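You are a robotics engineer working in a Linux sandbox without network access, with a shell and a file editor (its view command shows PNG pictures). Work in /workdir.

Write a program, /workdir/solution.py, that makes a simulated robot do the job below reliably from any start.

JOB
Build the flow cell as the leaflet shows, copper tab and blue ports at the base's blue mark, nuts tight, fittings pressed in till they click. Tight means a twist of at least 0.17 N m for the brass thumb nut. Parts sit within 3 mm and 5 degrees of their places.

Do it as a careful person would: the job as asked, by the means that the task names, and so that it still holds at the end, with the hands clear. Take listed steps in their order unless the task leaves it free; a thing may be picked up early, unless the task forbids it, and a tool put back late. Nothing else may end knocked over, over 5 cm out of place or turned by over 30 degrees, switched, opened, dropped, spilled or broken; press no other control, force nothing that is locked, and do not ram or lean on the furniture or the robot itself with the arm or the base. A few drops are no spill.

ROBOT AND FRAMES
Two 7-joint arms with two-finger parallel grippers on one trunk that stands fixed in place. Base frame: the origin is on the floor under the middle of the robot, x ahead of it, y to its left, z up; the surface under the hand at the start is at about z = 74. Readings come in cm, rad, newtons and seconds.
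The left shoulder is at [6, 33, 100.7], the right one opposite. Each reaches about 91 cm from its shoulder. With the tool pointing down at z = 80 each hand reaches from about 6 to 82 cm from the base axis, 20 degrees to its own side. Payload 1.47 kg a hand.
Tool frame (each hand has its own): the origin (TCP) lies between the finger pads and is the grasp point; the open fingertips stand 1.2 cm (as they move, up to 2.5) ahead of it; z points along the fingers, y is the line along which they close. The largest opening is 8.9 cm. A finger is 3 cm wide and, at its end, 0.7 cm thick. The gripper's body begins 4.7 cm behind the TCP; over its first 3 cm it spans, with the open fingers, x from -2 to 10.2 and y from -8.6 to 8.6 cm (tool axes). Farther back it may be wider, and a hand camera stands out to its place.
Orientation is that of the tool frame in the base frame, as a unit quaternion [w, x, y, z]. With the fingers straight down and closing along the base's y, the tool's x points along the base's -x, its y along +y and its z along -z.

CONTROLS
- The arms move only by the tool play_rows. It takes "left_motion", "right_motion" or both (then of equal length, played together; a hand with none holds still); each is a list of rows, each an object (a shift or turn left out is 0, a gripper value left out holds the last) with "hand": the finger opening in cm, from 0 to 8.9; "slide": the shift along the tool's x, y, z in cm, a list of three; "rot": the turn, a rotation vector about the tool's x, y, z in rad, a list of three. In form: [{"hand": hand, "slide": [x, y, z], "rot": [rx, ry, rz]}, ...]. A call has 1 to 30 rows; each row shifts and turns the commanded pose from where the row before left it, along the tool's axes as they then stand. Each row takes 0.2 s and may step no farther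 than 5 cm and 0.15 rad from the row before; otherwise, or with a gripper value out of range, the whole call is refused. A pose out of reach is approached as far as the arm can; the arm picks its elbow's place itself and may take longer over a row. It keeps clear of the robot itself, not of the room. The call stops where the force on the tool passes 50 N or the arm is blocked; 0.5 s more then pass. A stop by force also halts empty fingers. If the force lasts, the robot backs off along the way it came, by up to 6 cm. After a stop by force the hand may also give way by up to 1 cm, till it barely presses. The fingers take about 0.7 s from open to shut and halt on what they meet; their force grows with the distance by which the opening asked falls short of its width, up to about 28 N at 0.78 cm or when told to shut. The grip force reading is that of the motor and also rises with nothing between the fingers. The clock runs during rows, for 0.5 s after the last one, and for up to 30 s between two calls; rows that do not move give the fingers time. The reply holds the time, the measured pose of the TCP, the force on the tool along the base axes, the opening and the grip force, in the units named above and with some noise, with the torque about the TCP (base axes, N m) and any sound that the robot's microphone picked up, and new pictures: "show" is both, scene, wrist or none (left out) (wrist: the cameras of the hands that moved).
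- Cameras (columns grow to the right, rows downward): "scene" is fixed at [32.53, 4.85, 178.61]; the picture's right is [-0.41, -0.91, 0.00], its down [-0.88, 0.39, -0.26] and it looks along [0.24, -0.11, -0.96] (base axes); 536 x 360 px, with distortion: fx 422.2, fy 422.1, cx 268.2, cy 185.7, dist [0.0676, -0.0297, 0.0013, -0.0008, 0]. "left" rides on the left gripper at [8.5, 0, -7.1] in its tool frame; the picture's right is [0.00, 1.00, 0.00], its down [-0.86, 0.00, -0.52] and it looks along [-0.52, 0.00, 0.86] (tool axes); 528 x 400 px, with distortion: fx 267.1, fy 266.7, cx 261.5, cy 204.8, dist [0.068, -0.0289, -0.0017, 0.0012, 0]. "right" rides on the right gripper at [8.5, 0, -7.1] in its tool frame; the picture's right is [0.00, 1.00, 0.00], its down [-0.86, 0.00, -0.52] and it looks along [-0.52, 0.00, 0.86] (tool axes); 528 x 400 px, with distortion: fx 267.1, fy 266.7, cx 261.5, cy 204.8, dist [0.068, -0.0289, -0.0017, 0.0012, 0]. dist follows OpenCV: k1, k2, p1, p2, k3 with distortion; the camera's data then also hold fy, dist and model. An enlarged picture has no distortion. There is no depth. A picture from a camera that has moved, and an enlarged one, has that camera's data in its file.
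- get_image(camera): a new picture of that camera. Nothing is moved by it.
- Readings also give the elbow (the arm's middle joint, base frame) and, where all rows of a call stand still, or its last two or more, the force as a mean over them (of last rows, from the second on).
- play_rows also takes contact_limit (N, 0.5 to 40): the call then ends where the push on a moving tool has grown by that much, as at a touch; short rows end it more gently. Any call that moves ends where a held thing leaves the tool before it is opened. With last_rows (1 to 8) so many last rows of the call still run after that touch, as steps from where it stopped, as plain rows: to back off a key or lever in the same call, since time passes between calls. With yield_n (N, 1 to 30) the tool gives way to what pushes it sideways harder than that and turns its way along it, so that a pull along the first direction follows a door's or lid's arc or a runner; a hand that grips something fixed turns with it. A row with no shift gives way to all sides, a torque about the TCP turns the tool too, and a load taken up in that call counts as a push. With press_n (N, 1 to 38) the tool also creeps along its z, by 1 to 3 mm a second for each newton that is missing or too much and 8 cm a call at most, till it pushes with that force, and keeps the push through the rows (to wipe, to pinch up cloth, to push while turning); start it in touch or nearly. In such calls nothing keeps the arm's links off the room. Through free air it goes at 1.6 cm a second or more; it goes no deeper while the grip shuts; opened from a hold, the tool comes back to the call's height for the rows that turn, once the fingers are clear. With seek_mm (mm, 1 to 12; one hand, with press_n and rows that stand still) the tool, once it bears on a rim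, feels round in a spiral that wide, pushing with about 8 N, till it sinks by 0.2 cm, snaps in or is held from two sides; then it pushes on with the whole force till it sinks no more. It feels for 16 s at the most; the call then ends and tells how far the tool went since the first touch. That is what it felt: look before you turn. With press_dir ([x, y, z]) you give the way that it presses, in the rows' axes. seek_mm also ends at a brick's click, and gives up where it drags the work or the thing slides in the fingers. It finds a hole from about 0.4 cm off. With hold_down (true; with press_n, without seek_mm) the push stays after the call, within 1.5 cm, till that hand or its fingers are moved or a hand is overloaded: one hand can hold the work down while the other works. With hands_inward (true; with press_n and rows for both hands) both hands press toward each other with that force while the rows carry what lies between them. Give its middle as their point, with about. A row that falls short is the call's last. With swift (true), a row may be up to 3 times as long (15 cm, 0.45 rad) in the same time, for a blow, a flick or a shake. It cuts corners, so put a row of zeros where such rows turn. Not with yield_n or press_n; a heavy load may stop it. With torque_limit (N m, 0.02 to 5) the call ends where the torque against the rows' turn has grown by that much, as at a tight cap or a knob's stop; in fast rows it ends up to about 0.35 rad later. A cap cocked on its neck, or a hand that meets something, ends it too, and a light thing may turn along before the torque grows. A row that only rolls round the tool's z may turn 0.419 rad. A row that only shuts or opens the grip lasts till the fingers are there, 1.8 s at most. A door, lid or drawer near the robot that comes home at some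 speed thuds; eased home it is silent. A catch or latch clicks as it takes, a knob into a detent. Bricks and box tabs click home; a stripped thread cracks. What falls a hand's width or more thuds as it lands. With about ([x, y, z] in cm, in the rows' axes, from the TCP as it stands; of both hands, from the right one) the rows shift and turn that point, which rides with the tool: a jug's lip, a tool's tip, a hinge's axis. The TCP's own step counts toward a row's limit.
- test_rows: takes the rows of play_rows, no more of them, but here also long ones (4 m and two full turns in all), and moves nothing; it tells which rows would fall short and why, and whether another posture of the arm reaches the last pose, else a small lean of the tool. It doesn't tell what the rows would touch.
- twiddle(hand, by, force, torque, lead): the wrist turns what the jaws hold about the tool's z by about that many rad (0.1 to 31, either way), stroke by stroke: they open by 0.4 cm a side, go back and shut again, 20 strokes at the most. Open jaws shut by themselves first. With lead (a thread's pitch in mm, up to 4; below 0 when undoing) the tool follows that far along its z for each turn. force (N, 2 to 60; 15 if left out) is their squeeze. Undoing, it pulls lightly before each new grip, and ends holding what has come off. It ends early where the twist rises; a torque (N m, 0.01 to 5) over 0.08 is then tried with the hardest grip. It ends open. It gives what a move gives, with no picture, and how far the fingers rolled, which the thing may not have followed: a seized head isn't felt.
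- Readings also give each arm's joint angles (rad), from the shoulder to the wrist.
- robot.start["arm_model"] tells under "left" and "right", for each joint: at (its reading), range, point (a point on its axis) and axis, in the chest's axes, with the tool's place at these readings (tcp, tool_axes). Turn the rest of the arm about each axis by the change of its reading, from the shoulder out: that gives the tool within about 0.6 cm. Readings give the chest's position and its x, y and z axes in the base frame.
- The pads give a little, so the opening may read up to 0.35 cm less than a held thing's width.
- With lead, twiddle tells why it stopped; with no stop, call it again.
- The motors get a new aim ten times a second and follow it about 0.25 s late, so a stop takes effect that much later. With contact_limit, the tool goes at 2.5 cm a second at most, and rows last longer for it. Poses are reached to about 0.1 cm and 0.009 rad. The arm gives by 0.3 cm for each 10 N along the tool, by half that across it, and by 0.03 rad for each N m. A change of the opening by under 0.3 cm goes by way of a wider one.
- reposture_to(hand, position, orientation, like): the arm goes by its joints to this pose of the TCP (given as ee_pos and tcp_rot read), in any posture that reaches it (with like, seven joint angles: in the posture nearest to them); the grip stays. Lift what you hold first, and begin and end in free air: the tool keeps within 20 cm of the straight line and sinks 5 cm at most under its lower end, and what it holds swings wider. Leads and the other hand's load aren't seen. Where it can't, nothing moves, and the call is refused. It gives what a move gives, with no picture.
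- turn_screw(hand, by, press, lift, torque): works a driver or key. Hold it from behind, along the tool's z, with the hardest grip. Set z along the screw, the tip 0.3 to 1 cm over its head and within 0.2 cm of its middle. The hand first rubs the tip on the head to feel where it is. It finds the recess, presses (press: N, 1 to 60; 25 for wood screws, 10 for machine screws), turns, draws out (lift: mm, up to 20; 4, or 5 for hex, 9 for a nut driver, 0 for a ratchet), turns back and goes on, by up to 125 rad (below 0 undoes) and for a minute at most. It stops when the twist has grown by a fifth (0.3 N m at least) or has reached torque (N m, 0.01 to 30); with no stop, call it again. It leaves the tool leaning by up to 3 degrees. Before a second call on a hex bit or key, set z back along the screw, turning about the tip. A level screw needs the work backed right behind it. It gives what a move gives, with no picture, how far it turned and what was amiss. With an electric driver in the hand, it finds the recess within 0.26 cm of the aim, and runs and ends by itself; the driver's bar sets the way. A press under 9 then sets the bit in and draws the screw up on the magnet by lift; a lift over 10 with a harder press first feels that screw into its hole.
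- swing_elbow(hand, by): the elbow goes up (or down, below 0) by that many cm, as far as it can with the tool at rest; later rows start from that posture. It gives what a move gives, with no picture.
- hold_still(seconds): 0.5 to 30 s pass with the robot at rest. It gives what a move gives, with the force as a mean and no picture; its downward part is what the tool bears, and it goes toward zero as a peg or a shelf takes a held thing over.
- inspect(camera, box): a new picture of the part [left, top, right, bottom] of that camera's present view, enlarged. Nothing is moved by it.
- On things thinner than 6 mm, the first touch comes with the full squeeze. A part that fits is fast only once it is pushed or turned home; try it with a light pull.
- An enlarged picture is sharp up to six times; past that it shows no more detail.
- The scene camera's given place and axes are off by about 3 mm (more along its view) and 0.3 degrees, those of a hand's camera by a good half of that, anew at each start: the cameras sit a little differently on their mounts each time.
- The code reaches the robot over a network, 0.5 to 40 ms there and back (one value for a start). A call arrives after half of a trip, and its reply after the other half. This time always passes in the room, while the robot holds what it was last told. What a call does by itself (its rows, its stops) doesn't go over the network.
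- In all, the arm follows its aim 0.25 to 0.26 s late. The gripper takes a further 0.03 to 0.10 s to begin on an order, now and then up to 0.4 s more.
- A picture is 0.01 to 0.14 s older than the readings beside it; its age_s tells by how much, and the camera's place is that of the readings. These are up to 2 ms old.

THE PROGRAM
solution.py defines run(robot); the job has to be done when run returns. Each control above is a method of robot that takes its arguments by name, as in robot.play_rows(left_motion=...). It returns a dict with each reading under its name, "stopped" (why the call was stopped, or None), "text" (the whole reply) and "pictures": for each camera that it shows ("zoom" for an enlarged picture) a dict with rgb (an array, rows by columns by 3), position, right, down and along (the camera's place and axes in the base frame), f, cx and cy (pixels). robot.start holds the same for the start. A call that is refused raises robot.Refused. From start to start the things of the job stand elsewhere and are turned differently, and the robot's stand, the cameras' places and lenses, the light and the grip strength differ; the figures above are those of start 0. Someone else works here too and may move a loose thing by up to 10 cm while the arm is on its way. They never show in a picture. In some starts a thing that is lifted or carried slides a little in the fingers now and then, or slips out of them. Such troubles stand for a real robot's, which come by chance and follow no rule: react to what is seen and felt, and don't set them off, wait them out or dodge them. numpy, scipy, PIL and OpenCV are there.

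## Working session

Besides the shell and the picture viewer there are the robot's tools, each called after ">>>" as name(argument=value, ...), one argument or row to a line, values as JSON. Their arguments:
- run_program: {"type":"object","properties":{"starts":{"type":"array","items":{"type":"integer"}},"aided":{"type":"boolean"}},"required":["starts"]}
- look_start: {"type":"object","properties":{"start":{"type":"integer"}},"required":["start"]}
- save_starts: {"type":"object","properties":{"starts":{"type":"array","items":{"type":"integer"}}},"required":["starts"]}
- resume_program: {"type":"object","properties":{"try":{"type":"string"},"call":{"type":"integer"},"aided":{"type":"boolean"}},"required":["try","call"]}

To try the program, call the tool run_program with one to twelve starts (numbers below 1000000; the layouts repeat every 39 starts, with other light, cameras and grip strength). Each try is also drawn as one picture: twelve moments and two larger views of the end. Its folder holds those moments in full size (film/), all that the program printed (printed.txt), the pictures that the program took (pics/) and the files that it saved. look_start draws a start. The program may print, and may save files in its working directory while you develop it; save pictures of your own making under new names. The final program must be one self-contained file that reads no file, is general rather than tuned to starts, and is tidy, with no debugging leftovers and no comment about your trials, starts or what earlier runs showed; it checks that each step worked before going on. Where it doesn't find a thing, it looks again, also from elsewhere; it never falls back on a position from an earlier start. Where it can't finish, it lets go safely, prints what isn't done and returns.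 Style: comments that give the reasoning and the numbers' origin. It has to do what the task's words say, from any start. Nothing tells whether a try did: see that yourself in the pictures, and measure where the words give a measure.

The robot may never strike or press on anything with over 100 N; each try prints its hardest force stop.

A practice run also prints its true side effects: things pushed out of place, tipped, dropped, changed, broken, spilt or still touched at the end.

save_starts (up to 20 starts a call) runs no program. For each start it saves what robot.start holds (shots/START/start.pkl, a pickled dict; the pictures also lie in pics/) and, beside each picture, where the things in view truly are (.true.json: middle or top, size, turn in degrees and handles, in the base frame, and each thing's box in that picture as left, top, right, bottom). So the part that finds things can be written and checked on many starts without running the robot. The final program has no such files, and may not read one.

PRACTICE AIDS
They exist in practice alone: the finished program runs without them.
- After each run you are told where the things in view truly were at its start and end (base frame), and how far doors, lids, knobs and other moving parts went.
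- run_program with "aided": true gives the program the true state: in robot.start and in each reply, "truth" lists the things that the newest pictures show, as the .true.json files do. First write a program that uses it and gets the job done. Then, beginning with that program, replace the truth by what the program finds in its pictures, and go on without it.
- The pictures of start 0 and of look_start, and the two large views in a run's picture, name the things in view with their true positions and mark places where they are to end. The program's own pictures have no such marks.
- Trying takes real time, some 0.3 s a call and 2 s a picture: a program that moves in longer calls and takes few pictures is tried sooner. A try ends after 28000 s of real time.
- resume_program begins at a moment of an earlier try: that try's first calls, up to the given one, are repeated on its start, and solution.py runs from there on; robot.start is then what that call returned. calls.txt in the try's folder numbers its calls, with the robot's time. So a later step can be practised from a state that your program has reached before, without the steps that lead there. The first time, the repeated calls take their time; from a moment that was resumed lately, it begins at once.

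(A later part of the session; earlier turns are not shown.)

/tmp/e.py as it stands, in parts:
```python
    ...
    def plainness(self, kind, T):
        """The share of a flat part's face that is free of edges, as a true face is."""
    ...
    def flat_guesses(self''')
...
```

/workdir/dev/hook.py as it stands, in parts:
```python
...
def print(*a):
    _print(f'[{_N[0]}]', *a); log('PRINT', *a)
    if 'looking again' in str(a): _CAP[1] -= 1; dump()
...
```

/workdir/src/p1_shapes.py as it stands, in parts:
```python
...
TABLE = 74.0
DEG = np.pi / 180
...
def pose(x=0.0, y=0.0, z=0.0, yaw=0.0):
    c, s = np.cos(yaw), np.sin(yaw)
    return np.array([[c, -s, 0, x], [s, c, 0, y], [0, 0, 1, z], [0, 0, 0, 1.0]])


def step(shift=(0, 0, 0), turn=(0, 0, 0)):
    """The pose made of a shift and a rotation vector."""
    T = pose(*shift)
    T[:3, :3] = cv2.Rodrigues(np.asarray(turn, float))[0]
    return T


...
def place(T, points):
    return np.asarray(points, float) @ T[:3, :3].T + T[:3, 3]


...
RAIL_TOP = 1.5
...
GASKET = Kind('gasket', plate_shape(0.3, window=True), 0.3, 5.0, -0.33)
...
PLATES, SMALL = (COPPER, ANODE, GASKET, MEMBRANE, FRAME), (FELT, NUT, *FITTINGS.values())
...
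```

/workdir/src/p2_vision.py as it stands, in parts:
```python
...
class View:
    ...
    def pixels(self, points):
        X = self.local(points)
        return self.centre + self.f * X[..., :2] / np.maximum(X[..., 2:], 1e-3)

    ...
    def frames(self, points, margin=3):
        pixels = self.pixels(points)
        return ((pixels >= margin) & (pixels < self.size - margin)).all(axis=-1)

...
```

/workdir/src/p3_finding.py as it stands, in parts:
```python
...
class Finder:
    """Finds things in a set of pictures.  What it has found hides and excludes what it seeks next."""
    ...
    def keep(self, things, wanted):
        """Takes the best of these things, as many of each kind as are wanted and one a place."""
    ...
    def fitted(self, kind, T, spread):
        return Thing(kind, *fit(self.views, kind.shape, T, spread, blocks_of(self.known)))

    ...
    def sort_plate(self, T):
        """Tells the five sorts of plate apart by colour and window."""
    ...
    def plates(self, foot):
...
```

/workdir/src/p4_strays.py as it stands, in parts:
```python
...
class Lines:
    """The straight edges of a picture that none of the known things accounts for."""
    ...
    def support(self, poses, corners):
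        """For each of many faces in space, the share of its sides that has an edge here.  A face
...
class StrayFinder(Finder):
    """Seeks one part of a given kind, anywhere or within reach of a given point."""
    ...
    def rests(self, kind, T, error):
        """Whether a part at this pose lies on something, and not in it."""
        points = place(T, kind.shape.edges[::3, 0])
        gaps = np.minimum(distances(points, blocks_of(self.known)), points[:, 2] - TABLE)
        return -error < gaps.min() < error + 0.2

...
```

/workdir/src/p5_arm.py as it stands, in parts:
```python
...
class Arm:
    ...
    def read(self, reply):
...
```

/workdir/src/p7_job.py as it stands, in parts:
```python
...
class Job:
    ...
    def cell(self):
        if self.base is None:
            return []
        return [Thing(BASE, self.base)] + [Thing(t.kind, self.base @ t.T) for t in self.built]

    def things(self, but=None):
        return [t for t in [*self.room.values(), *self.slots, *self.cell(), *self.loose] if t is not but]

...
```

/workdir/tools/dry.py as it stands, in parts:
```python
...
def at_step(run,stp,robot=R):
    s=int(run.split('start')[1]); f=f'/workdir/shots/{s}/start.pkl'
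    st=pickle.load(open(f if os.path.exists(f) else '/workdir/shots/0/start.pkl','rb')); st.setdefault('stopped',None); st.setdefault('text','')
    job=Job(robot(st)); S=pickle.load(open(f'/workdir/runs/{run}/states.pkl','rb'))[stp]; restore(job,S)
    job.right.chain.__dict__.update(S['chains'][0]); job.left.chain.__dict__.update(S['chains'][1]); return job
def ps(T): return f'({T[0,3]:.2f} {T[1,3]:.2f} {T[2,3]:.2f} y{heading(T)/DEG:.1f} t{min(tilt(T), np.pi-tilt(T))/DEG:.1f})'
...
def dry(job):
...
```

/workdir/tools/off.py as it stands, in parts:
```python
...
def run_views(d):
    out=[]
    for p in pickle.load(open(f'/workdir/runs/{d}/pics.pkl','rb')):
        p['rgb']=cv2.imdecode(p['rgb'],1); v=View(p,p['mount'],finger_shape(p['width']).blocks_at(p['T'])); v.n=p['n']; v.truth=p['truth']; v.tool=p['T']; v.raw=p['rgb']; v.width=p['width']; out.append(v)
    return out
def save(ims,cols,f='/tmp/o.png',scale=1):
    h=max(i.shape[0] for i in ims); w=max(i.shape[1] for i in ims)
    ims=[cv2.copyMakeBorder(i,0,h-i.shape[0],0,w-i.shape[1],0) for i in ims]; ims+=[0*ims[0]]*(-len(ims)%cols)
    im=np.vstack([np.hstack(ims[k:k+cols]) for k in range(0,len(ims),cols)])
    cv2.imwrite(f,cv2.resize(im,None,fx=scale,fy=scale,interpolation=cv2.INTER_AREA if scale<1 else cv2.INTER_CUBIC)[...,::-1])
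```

View /tmp/o.png

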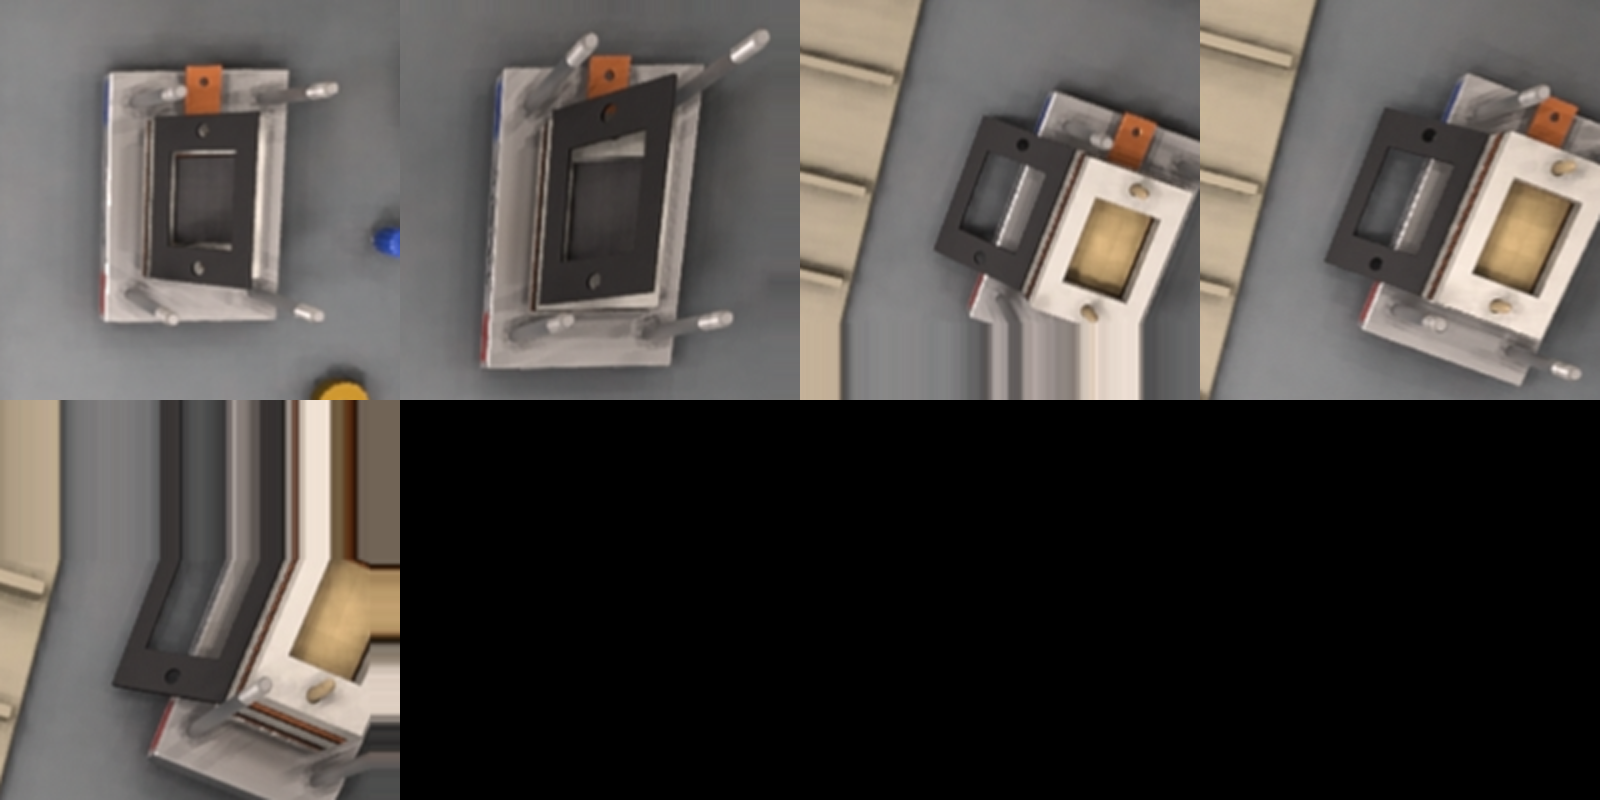

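```bash
cd /workdir; cat > /tmp/a.py <<'E'
exec(open('/workdir/tools/dry.py').read().split("ONLY=")[0])
vs=run_views('024_start6'); ims=[]
for stp,lo,hi,c,ti in ((5,174,187,(66,-8.4,79.4),52),(9,360,372,(65.9,-4.7,75.4),32)):
    job=at_step('024_start6',stp); V=[v for v in vs if lo<=v.n<=hi]
    f=Finder(V,job.grey,[t for t in job.room.values()]+job.cell()); loose=f.keep(f.plates(TABLE+RAIL_TOP),job.parts[len(job.built):])
    job.loose=[t for t in job.loose if t.kind not in PLATES]+loose
    F=StrayFinder(V,job.grey,job.things())
    T=pose(*c,1*DEG)@step(turn=(-ti*DEG,0,0))@pose(z=-0.15)
    r=F.fitted(GASKET,T,[0.1,0.1,0.1,0.03,0.03,0.03]); print('true fit',ps(r.T),r.score,'rests',F.rests(GASKET,r.T,0.25),'plain',F.plainness(GASKET,r.T),F.sort_plate(r.T).name)
    pics=[Lines(v,F.known) for v in V]
    cor=place(r.T,GASKET.shape.outline)[None]
    print('support',[float(p.support(r.T[None],cor)[0].round(2)) for p in pics])
    G=F.flat_guesses(GASKET,np.array([60,-15,78]),70); print([ps(g) for g in G])
    for p,v in zip(pics,V):
        if v.frames(np.array([c]))[0]:
            im=cv2.resize(v.raw,None,fx=2,fy=2,interpolation=cv2.INTER_CUBIC)
            for e in p.ends: cv2.line(im,tuple((e[0]*2).astype(int)),tuple((e[1]*2).astype(int)),(0,255,0),1)
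            ims.append(cv2.getRectSubPix(im,(400,400),tuple(map(float,v.pixels(c)*2))))
save(ims,3,scale=1)
E
python3 /tmp/a.py
```

```text
true fit (66.01 -8.67 79.35 y0.9 t51.7) 0.7680978087715038 rests True plain 0.9393939393939394 gasket
support [0.0, 0.0, 0.01, 0.63, 0.73, 0.0]
['(56.38 3.86 75.70 y96.1 t24.0)', '(55.99 3.89 75.43 y96.1 t12.0)', '(56.21 3.91 74.96 y96.1 t24.0)', '(56.16 3.84 76.17 y96.1 t12.0)', '(55.86 3.88 76.47 y96.1 t12.0)', '(55.87 3.88 75.95 y96.1 t0.3)', '(61.89 4.90 75.80 y-83.9 t24.0)', '(61.54 4.98 76.51 y-83.9 t42.0)', '(66.17 -10.35 76.93 y2.8 t18.4)', '(66.32 -10.11 76.49 y2.5 t24.4)']
true fit (65.87 -4.94 75.32 y1.0 t31.0) 0.8515305907100023 rests True plain 0.6329113924050633 gasket
support [0.0, 0.03, 0.0, 0.05, 0.09, 0.02]
['(65.00 -6.56 79.34 y-89.4 t18.2)', '(66.50 -6.57 79.27 y-89.4 t18.2)', '(83.15 -8.00 79.08 y14.9 t84.8)', '(63.90 -7.23 80.72 y172.8 t26.7)', '(66.52 -6.44 79.63 y-89.7 t12.3)', '(65.02 -6.43 79.70 y-89.7 t12.3)', '(66.54 -6.35 80.01 y-90.0 t6.6)', '(64.99 -6.73 78.99 y-89.1 t24.1)', '(81.63 -11.06 77.98 y-0.5 t60.3)', '(75.79 -10.95 76.21 y-175.8 t36.5)']
```

View /tmp/o.png

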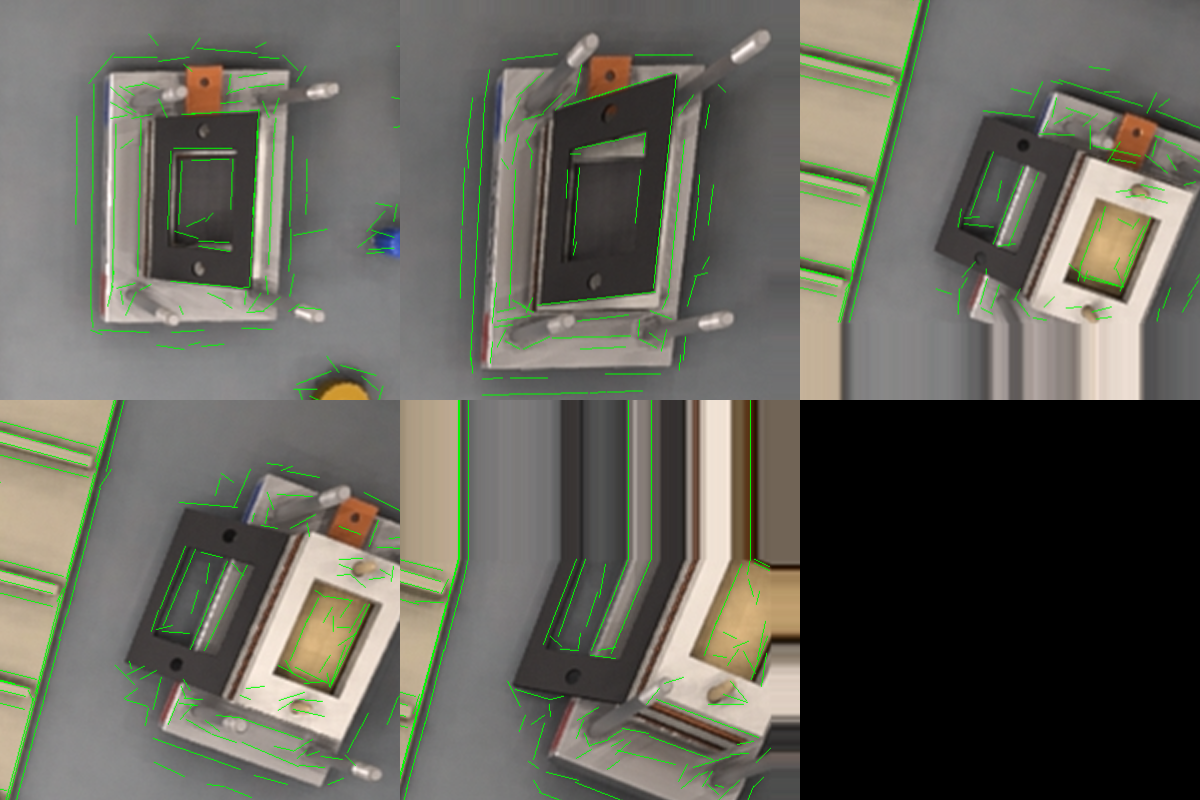

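```bash
cd /workdir; grep -h -o "stopped[^|]*left the tool[^|]*" runs/02[34]_start*/log.txt | sort | uniq -c | cut -c1-220; grep -h "left the tool" runs/02[34]_start*/log.txt | cut -c1-260 | head -12; grep -h "twid" runs/024_start8/log.txt | cut -c1-330 | head -12; grep -h "too hard" runs/02[34]_start*/log.txt | cut -c1-400 | head -3; grep -h "CHOOSE.*fitting.*via" runs/02[34]_start*/log.txt | cut -c1-200 | head
```

```text
      1 stopped (left hand): the held thing left the tool; the commanded pose is now the measured one
      1 stopped in row 4 (right hand): the held thing left the tool; the commanded pose is now the measured one
      1 stopped in row 5 (right hand): the held thing left the tool; the commanded pose is now the measured one
      2 stopped in row 8 (right hand): the held thing left the tool; the commanded pose is now the measured one
[61 120s]     play r 7 {'contact_limit': 5} [62.11, -20.72, 84.45] w 4.09 F [-0.4, -0.7, 0.5] q3 0.0 q7 -1.3 stopped in row 5 (right hand): the held thing left the tool; the commanded pose is now the measured one
[141 266s]     play r 8  [56.95, 10.59, 89.92] w 4.24 F [-0.5, -1.2, -0.9] q3 0.0 q7 0.5 heard: thud stopped in row 8 (right hand): the held thing left the tool; the commanded pose is now the measured one
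[364 862s]     play r 8  [60.33, -34.91, 88.14] w 1.7 F [-0.8, 0.1, 1.4] q3 -0.0 q7 -0.0 stopped in row 8 (right hand): the held thing left the tool; the commanded pose is now the measured one
[620 1254s]     play r 8  [74.07, -50.54, 80.86] w 1.68 F [-1.1, 0.6, -0.2] q3 -0.5 q7 0.1 stopped in row 4 (right hand): the held thing left the tool; the commanded pose is now the measured one
[253 440s]     repo l 0  [61.22, 16.74, 90.22] w 4.21 F [0.5, -0.7, 0.7] q3 0.0 q7 -1.1 heard: thud stopped (left hand): the held thing left the tool; the commanded pose is now the measured one
[349 658s]     twid r 0  [67.93, -4.34, 84.26] w 3.82 F [-0.3, -0.3, -0.2] q3 -0.4 q7 2.9 fingers rolled: 18.675 strokes: 7
[357 710s]     twid r 0  [67.99, -4.38, 83.86] w 3.75 F [-0.3, 0.4, -0.1] q3 -0.2 q7 1.3 fingers rolled: 10.751 strokes: 5
[384 814s]     twid r 0  [63.98, -14.66, 84.03] w 3.72 F [-0.5, 0.3, 0.3] q3 -0.5 q7 2.9 fingers rolled: 18.85 strokes: 7
[392 876s]     twid r 0  [63.98, -14.64, 84.04] w 3.76 F [-0.2, -0.5, -0.3] q3 0.0 q7 0.4 fingers rolled: 12.95 strokes: 6
[419 976s]     twid r 0  [60.35, -9.78, 84.27] w 3.75 F [0.3, -0.4, 0.8] q3 -0.5 q7 3.0 fingers rolled: 18.85 strokes: 7
[427 1050s]     twid r 0  [60.44, -9.77, 84.09] w 3.75 F [-0.5, 0.2, -0.5] q3 -0.4 q7 3.0 fingers rolled: 18.85 strokes: 7
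[435 1088s]     twid r 0  [60.34, -9.75, 83.96] w 3.78 F [0.0, -0.1, -0.1] q3 0.0 q7 0.3 fingers rolled: 3.334 strokes: 4 stopped: the twist at the wrist rose to the torque asked for
[477 1216s]     twid r 0  [71.34, -9.27, 84.24] w 3.79 F [0.1, 0.0, -0.8] q3 -0.4 q7 2.8 fingers rolled: 18.675 strokes: 7
[485 1268s]     twid r 0  [71.4, -9.28, 84.05] w 3.78 F [-0.1, -1.2, 0.2] q3 -0.1 q7 0.9 fingers rolled: 10.42 strokes: 5
[495 1330s]     twid r 0  [67.91, -4.36, 83.88] w 3.77 F [-0.4, 0.7, 0.7] q3 -0.1 q7 1.2 fingers rolled: 10.926 strokes: 6 stopped: the twist at the wrist rose to the torque asked for
[503 1369s]     twid r 0  [63.9, -14.65, 83.7] w 3.7 F [-0.5, -0.1, -0.5] q3 -0.3 q7 1.6 fingers rolled: 4.869 strokes: 4 stopped: the twist at the wrist rose to the torque asked for
[511 1392s]     twid r 0  [60.47, -9.7, 83.81] w 3.74 F [-0.3, -0.1, -0.3] q3 0.0 q7 0.2 fingers rolled: 0.035 strokes: 2 stopped: the twist at the wrist rose to the torque asked for
[480 1247s]     twid r 0  [71.34, -8.62, 83.64] w 3.74 F [0.0, 0.0, 0.5] q3 -0.3 q7 1.9 fingers rolled: 7.959 strokes: 5 stopped: it turns too hard, or the strokes slip, at about 0.21 N m
[352 839s]     twid r 0  [58.39, -20.44, 84.09] w 3.78 F [1.3, 0.0, -0.6] q3 -0.6 q7 2.7 fingers rolled: 5.271 strokes: 4 stopped: it turns too hard, or the strokes slip, at about 0.20 N m
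[680 1488s]     twid r 0  [69.28, -21.01, 83.86] w 3.74 F [-0.7, 0.0, 0.0] q3 0.0 q7 0.2 fingers rolled: 3.019 strokes: 4 stopped: it turns too hard, or the strokes slip, at about 0.18 N m
[701 1814s] CHOOSE red fitting (86.57 -37.10 74.00 y0.0 t0.0) right (86.23 -37.30 78.11 y-150.0 t32.0) via (64.00 -36.00 74.00 y0.0 t0.0) cpu 4.6
[608 1709s] CHOOSE red fitting (82.55 -34.40 74.00 y0.0 t0.0) right (82.19 -34.31 78.02 y-15.0 t16.0) via (64.00 -36.00 74.00 y0.0 t0.0) cpu 13.1
[662 1814s] CHOOSE blue fitting (79.27 -29.64 74.64 y20.0 t90.0) right (81.49 -28.90 76.92 y18.6 t16.0) via (65.65 -28.00 74.64 y180.0 t90.0) cpu 3.7
[680 1850s] CHOOSE blue fitting (65.65 -28.00 74.64 y180.0 t90.0) right (63.01 -28.00 76.76 y-0.0 t55.0) via (64.00 -28.00 74.00 y0.0 t0.0) cpu 2.5
[605 1665s] CHOOSE red fitting (69.18 -24.57 74.64 y180.0 t90.0) right (66.54 -24.45 76.76 y-2.7 t55.0) via (64.00 -24.00 74.00 y0.0 t0.0) cpu 3.2
[662 1762s] CHOOSE blue fitting (73.82 -21.91 74.64 y0.0 t90.0) right (75.17 -21.99 76.78 y176.4 t8.0) via (65.65 -24.00 74.64 y180.0 t90.0) cpu 9.9
[678 1803s] CHOOSE blue fitting (65.65 -24.00 74.64 y180.0 t90.0) right (63.01 -24.00 76.76 y-0.0 t55.0) via (64.00 -24.00 74.00 y0.0 t0.0) cpu 2.9
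[595 1601s] CHOOSE red fitting (57.56 -44.44 74.00 y0.0 t0.0) right (57.56 -44.16 78.09 y90.0 t24.0) via (60.00 -40.00 74.00 y0.0 t0.0) cpu 5.3
[649 1698s] CHOOSE blue fitting (84.79 -30.47 74.00 y0.0 t0.0) right (84.55 -30.61 78.09 y-150.0 t24.0) via (64.00 -32.00 74.00 y0.0 t0.0) cpu 4.5
[580 1582s] CHOOSE red fitting (82.92 -36.93 74.00 y0.0 t0.0) right (82.57 -37.03 78.02 y15.0 t16.0) via (60.00 -36.00 74.00 y0.0 t0.0) cpu 3.9
```

```bash
cd /workdir; for f in $(grep -l "too hard" runs/02[34]_start*/log.txt); do echo $f; grep -h "twid" $f | sed -E 's/ +/ /g; s/F \[[^]]*\] //; s/the twist at the wrist rose to the //' | cut -c1-200 | tail -n 14; done; grep -n -B3 -A12 "no room to draw" runs/024_start6/log.txt | cut -c1-160 | head -40
```

```text
runs/024_start11/log.txt
[480 1247s] twid r 0 [71.34, -8.62, 83.64] w 3.74 q3 -0.3 q7 1.9 fingers rolled: 7.959 strokes: 5 stopped: it turns too hard, or the strokes slip, at about 0.21 N m
[488 1288s] twid r 0 [60.5, -10.71, 83.92] w 3.74 q3 -0.2 q7 1.4 fingers rolled: 3.927 strokes: 4 stopped: torque asked for
[496 1349s] twid r 0 [62.87, -5.2, 83.83] w 3.79 q3 -0.2 q7 1.4 fingers rolled: 10.699 strokes: 6 stopped: torque asked for
[504 1397s] twid r 0 [68.95, -14.31, 83.86] w 3.78 q3 -0.2 q7 1.5 fingers rolled: 8.57 strokes: 5 stopped: torque asked for
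[512 1422s] twid r 0 [71.27, -8.76, 83.8] w 3.7 q3 0.1 q7 -0.5 fingers rolled: 0.471 strokes: 2 stopped: torque asked for
[520 1445s] twid r 0 [60.4, -10.7, 83.73] w 3.68 q3 -0.0 q7 0.3 fingers rolled: 0.192 strokes: 2 stopped: torque asked for
[528 1468s] twid r 0 [62.82, -5.16, 83.65] w 3.7 q3 -0.0 q7 0.4 fingers rolled: 0.297 strokes: 2 stopped: torque asked for
[536 1494s] twid r 0 [68.97, -14.29, 83.87] w 3.76 q3 0.0 q7 -0.3 fingers rolled: 0.838 strokes: 2 stopped: torque asked for
[544 1516s] twid r 0 [71.14, -8.77, 83.73] w 3.72 q3 -0.0 q7 0.2 fingers rolled: 0.017 strokes: 2 stopped: torque asked for
[552 1539s] twid r 0 [60.44, -10.71, 83.89] w 3.74 q3 0.0 q7 0.2 fingers rolled: 0.035 strokes: 2 stopped: torque asked for
[560 1561s] twid r 0 [62.75, -5.17, 83.79] w 3.76 q3 -0.1 q7 0.4 fingers rolled: 0.367 strokes: 2 stopped: torque asked for
[568 1584s] twid r 0 [68.95, -14.27, 83.83] w 3.79 q3 -0.0 q7 -0.0 fingers rolled: 0.035 strokes: 2 stopped: torque asked for
[576 1607s] twid r 0 [71.27, -8.76, 83.64] w 3.72 q3 -0.1 q7 0.3 fingers rolled: 0.209 strokes: 2 stopped: torque asked for
[584 1630s] twid r 0 [60.46, -10.71, 83.86] w 3.76 q3 -0.0 q7 0.2 fingers rolled: 0.035 strokes: 2 stopped: torque asked for
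runs/024_start16/log.txt
[832 2235s] twid r 0 [65.8, -25.97, 83.81] w 3.76 q3 -0.1 q7 0.4 fingers rolled: 0.384 strokes: 2 stopped: torque asked for
[853 2278s] twid r 0 [69.3, -21.06, 83.92] w 3.77 q3 -0.0 q7 0.3 fingers rolled: 0.017 strokes: 2 stopped: torque asked for
[861 2300s] twid r 0 [58.3, -20.64, 83.8] w 3.8 q3 0.0 q7 0.1 fingers rolled: 0.017 strokes: 2 stopped: torque asked for
[869 2372s] twid r 0 [61.76, -15.79, 83.79] w 3.78 q3 -0.5 q7 3.1 fingers rolled: 18.85 strokes: 7
[877 2396s] twid r 0 [65.84, -25.93, 83.94] w 3.74 q3 -0.0 q7 -0.0 fingers rolled: 0.017 strokes: 2 stopped: torque asked for
[885 2418s] twid r 0 [69.33, -21.06, 83.71] w 3.73 q3 -0.0 q7 0.3 fingers rolled: 0.035 strokes: 2 stopped: torque asked for
[893 2440s] twid r 0 [58.33, -20.67, 83.85] w 3.76 q3 -0.0 q7 0.1 fingers rolled: 0.035 strokes: 2 stopped: torque asked for
[901 2510s] twid r 0 [61.74, -15.75, 83.94] w 3.77 q3 -0.5 q7 3.1 fingers rolled: 18.85 strokes: 7
[909 2536s] twid r 0 [65.79, -25.98, 83.8] w 3.76 q3 -0.0 q7 0.0 fingers rolled: 0.035 strokes: 2 stopped: torque asked for
[917 2558s] twid r 0 [69.27, -21.07, 83.69] w 3.86 q3 -0.0 q7 0.3 fingers rolled: 0.017 strokes: 2 stopped: torque asked for
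[925 2580s] twid r 0 [58.24, -20.69, 83.84] w 3.75 q3 -0.0 q7 0.2 fingers rolled: 0.035 strokes: 2 stopped: torque asked for
[933 2652s] twid r 0 [61.73, -15.84, 83.8] w 3.76 q3 -0.5 q7 3.1 fingers rolled: 18.85 strokes: 7
[941 2677s] twid r 0 [65.66, -26.01, 83.76] w 3.78 q3 -0.0 q7 0.1 fingers rolled: 0.035 strokes: 2 stopped: torque asked for
[949 2699s] twid r 0 [69.31, -21.08, 83.89] w 3.87 q3 -0.1 q7 0.3 fingers rolled: 0.035 strokes: 2 stopped: torque asked for
runs/024_start18/log.txt
[387 777s] twid r 0 [49.34, -14.71, 84.13] w 3.77 q3 0.1 q7 0.2 fingers rolled: 15.83 strokes: 7
[414 881s] twid r 0 [58.11, -8.02, 84.2] w 3.82 q3 -0.5 q7 3.1 fingers rolled: 18.85 strokes: 7
[422 933s] twid r 0 [58.11, -8.06, 84.07] w 3.81 q3 -0.3 q7 2.0 fingers rolled: 11.397 strokes: 5
[452 1045s] twid r 0 [58.53, -14.02, 84.26] w 3.76 q3 -0.7 q7 3.1 fingers rolled: 19.024 strokes: 7
[460 1108s] twid r 0 [58.64, -13.95, 84.04] w 3.8 q3 -0.3 q7 1.7 fingers rolled: 14.399 strokes: 6
[503 1243s] twid r 0 [48.98, -8.75, 84.16] w 3.68 q3 -0.1 q7 2.8 fingers rolled: 18.675 strokes: 7
[511 1306s] twid r 0 [48.99, -8.67, 83.93] w 3.74 q3 0.2 q7 0.1 fingers rolled: 12.689 strokes: 6
[521 1345s] twid r 0 [49.37, -14.64, 83.85] w 3.75 q3 -0.1 q7 1.7 fingers rolled: 4.66 strokes: 4 stopped: torque asked for
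[529 1404s] twid r 0 [58.12, -8.05, 83.84] w 3.75 q3 0.0 q7 0.4 fingers rolled: 6.353 strokes: 7 stopped: torque asked for
[537 1442s] twid r 0 [58.6, -14.02, 83.83] w 3.76 q3 -0.6 q7 2.8 fingers rolled: 5.76 strokes: 4 stopped: it turns too hard, or the strokes slip, at about 0.19 N m
[545 1483s] twid r 0 [48.97, -8.75, 83.85] w 3.76 q3 -0.1 q7 1.6 fingers rolled: 5.253 strokes: 4 stopped: torque asked for
[553 1506s] twid r 0 [49.4, -14.67, 83.83] w 3.75 q3 -0.1 q7 0.2 fingers rolled: 0.035 strokes: 2 stopped: torque asked for
[561 1529s] twid r 0 [58.13, -8.03, 83.67] w 3.7 q3 -0.1 q7 0.5 fingers rolled: 0.192 strokes: 2 stopped: torque asked for
[569 1551s] twid r 0 [58.52, -14.05, 83.82] w 3.77 q3 -0.0 q7 0.0 fingers rolled: 0.0 strokes: 2 stopped: torque asked for
45-      blue fitting (63.76 -19.21 74.00 y0.0 t0.0) 0.70 
46-      blue fitting (75.65 -21.39 74.00 y0.0 t0.0) 0.68
47-[31 47s] STEP 0 bring the base within reach
48:[31 47s] PRINT the base is out of reach and there is no room to draw it nearer; looking again
49-[32 78s]     play r 1  [68.25, -13.42, 89.66] w 8.85 F [-0.3, 0.3, 0.2] q3 -0.0 q7 1.8
50-[33 82s]     repo r 0  [41.03, -35.16, 108.91] w 8.85 F [0.0, 0.3, 0.1] q3 -0.0 q7 -0.5
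51-[35 83s]     repo r 0  [57.04, -33.11, 108.97] w 8.85 F [-0.5, -0.8, -0.8] q3 0.0 q7 -0.4
52-[37 84s]     repo r 0  [70.45, -33.63, 108.0] w 8.85 F [0.2, -0.7, -0.5] q3 -0.3 q7 -0.6
53-[39 87s]     repo r 0  [66.09, 3.07, 108.26] w 8.85 F [0.5, 0.2, 0.0] q3 -0.0 q7 0.2
54-[41 89s]     repo r 0  [55.06, 3.82, 108.84] w 8.85 F [0.5, -0.5, 1.0] q3 0.0 q7 0.4
55-[43 90s]     repo r 0  [41.03, 2.79, 108.92] w 8.85 F [0.6, 0.7, -0.6] q3 0.1 q7 0.5
56-[44 90s] SURVEY cpu 39 
57-      wall (55.60 -48.60 74.20 y0.0 t0.0) 1.00 
58-      leaflet (79.21 -6.59 74.30 y-0.7 t1.9) 0.57 
59-      apparatus (75.47 32.38 74.00 y0.1 t0.0) 0.77 
60-      fitting holder (71.31 -29.06 74.00 y90.1 t0.0) 0.89 
--
78-      blue fitting (75.70 -21.31 74.00 y0.0 t0.0) 0.68 
79-      blue fitting (63.79 -19.18 74.00 y0.0 t0.0) 0.66
80-[44 90s] STEP 0 bring the base within reach
81:[44 90s] PRINT the base is out of reach and there is no room to draw it nearer; looking again
82-[45 121s]     play r 1  [41.04, 2.79, 108.9] w 8.85 F [-0.5, -0.1, -0.5] q3 0.1 q7 0.5
83-[46 124s]     repo r 0  [34.84, -31.28, 108.99] w 8.85 F [-0.1, 0.5, -0.4] q3 0.3 q7 0.1
84-[48 126s]     repo r 0  [50.8, -29.42, 108.98] w 8.85 F [0.1, 0.6, -0.4] q3 0.0 q7 0.4
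85-[50 128s]     repo r 0  [64.26, -30.77, 108.07] w 8.85 F [0.8, 0.1, -0.1] q3 -0.0 q7 0.4
86-[52 129s]     repo r 0  [59.95, 6.34, 108.23] w 8.85 F [0.1, -0.8, -0.4] q3 0.0 q7 1.0
87-[54 131s]     repo r 0  [48.93, 7.6, 108.83] w 8.85 F [-0.1, -0.1, -0.2] q3 0.1 q7 1.2
88-[56 132s]     repo r 0  [34.83, 6.57, 108.93] w 8.85 F [-0.4, -0.4, 0.6] q3 0.2 q7 1.4
89-[57 132s] SURVEY cpu 37 
90-      wall (55.60 -48.60 74.20 y0.0 t0.0) 1.00 
91-      leaflet (79.21 -6.59 74.30 y-0.7 t1.9) 0.57 
92-      apparatus (75.47 32.38 74.00 y0.1 t0.0) 0.77 
93-      fitting holder (71.32 -29.03 74.00 y90.1 t0.0) 0.84 
```

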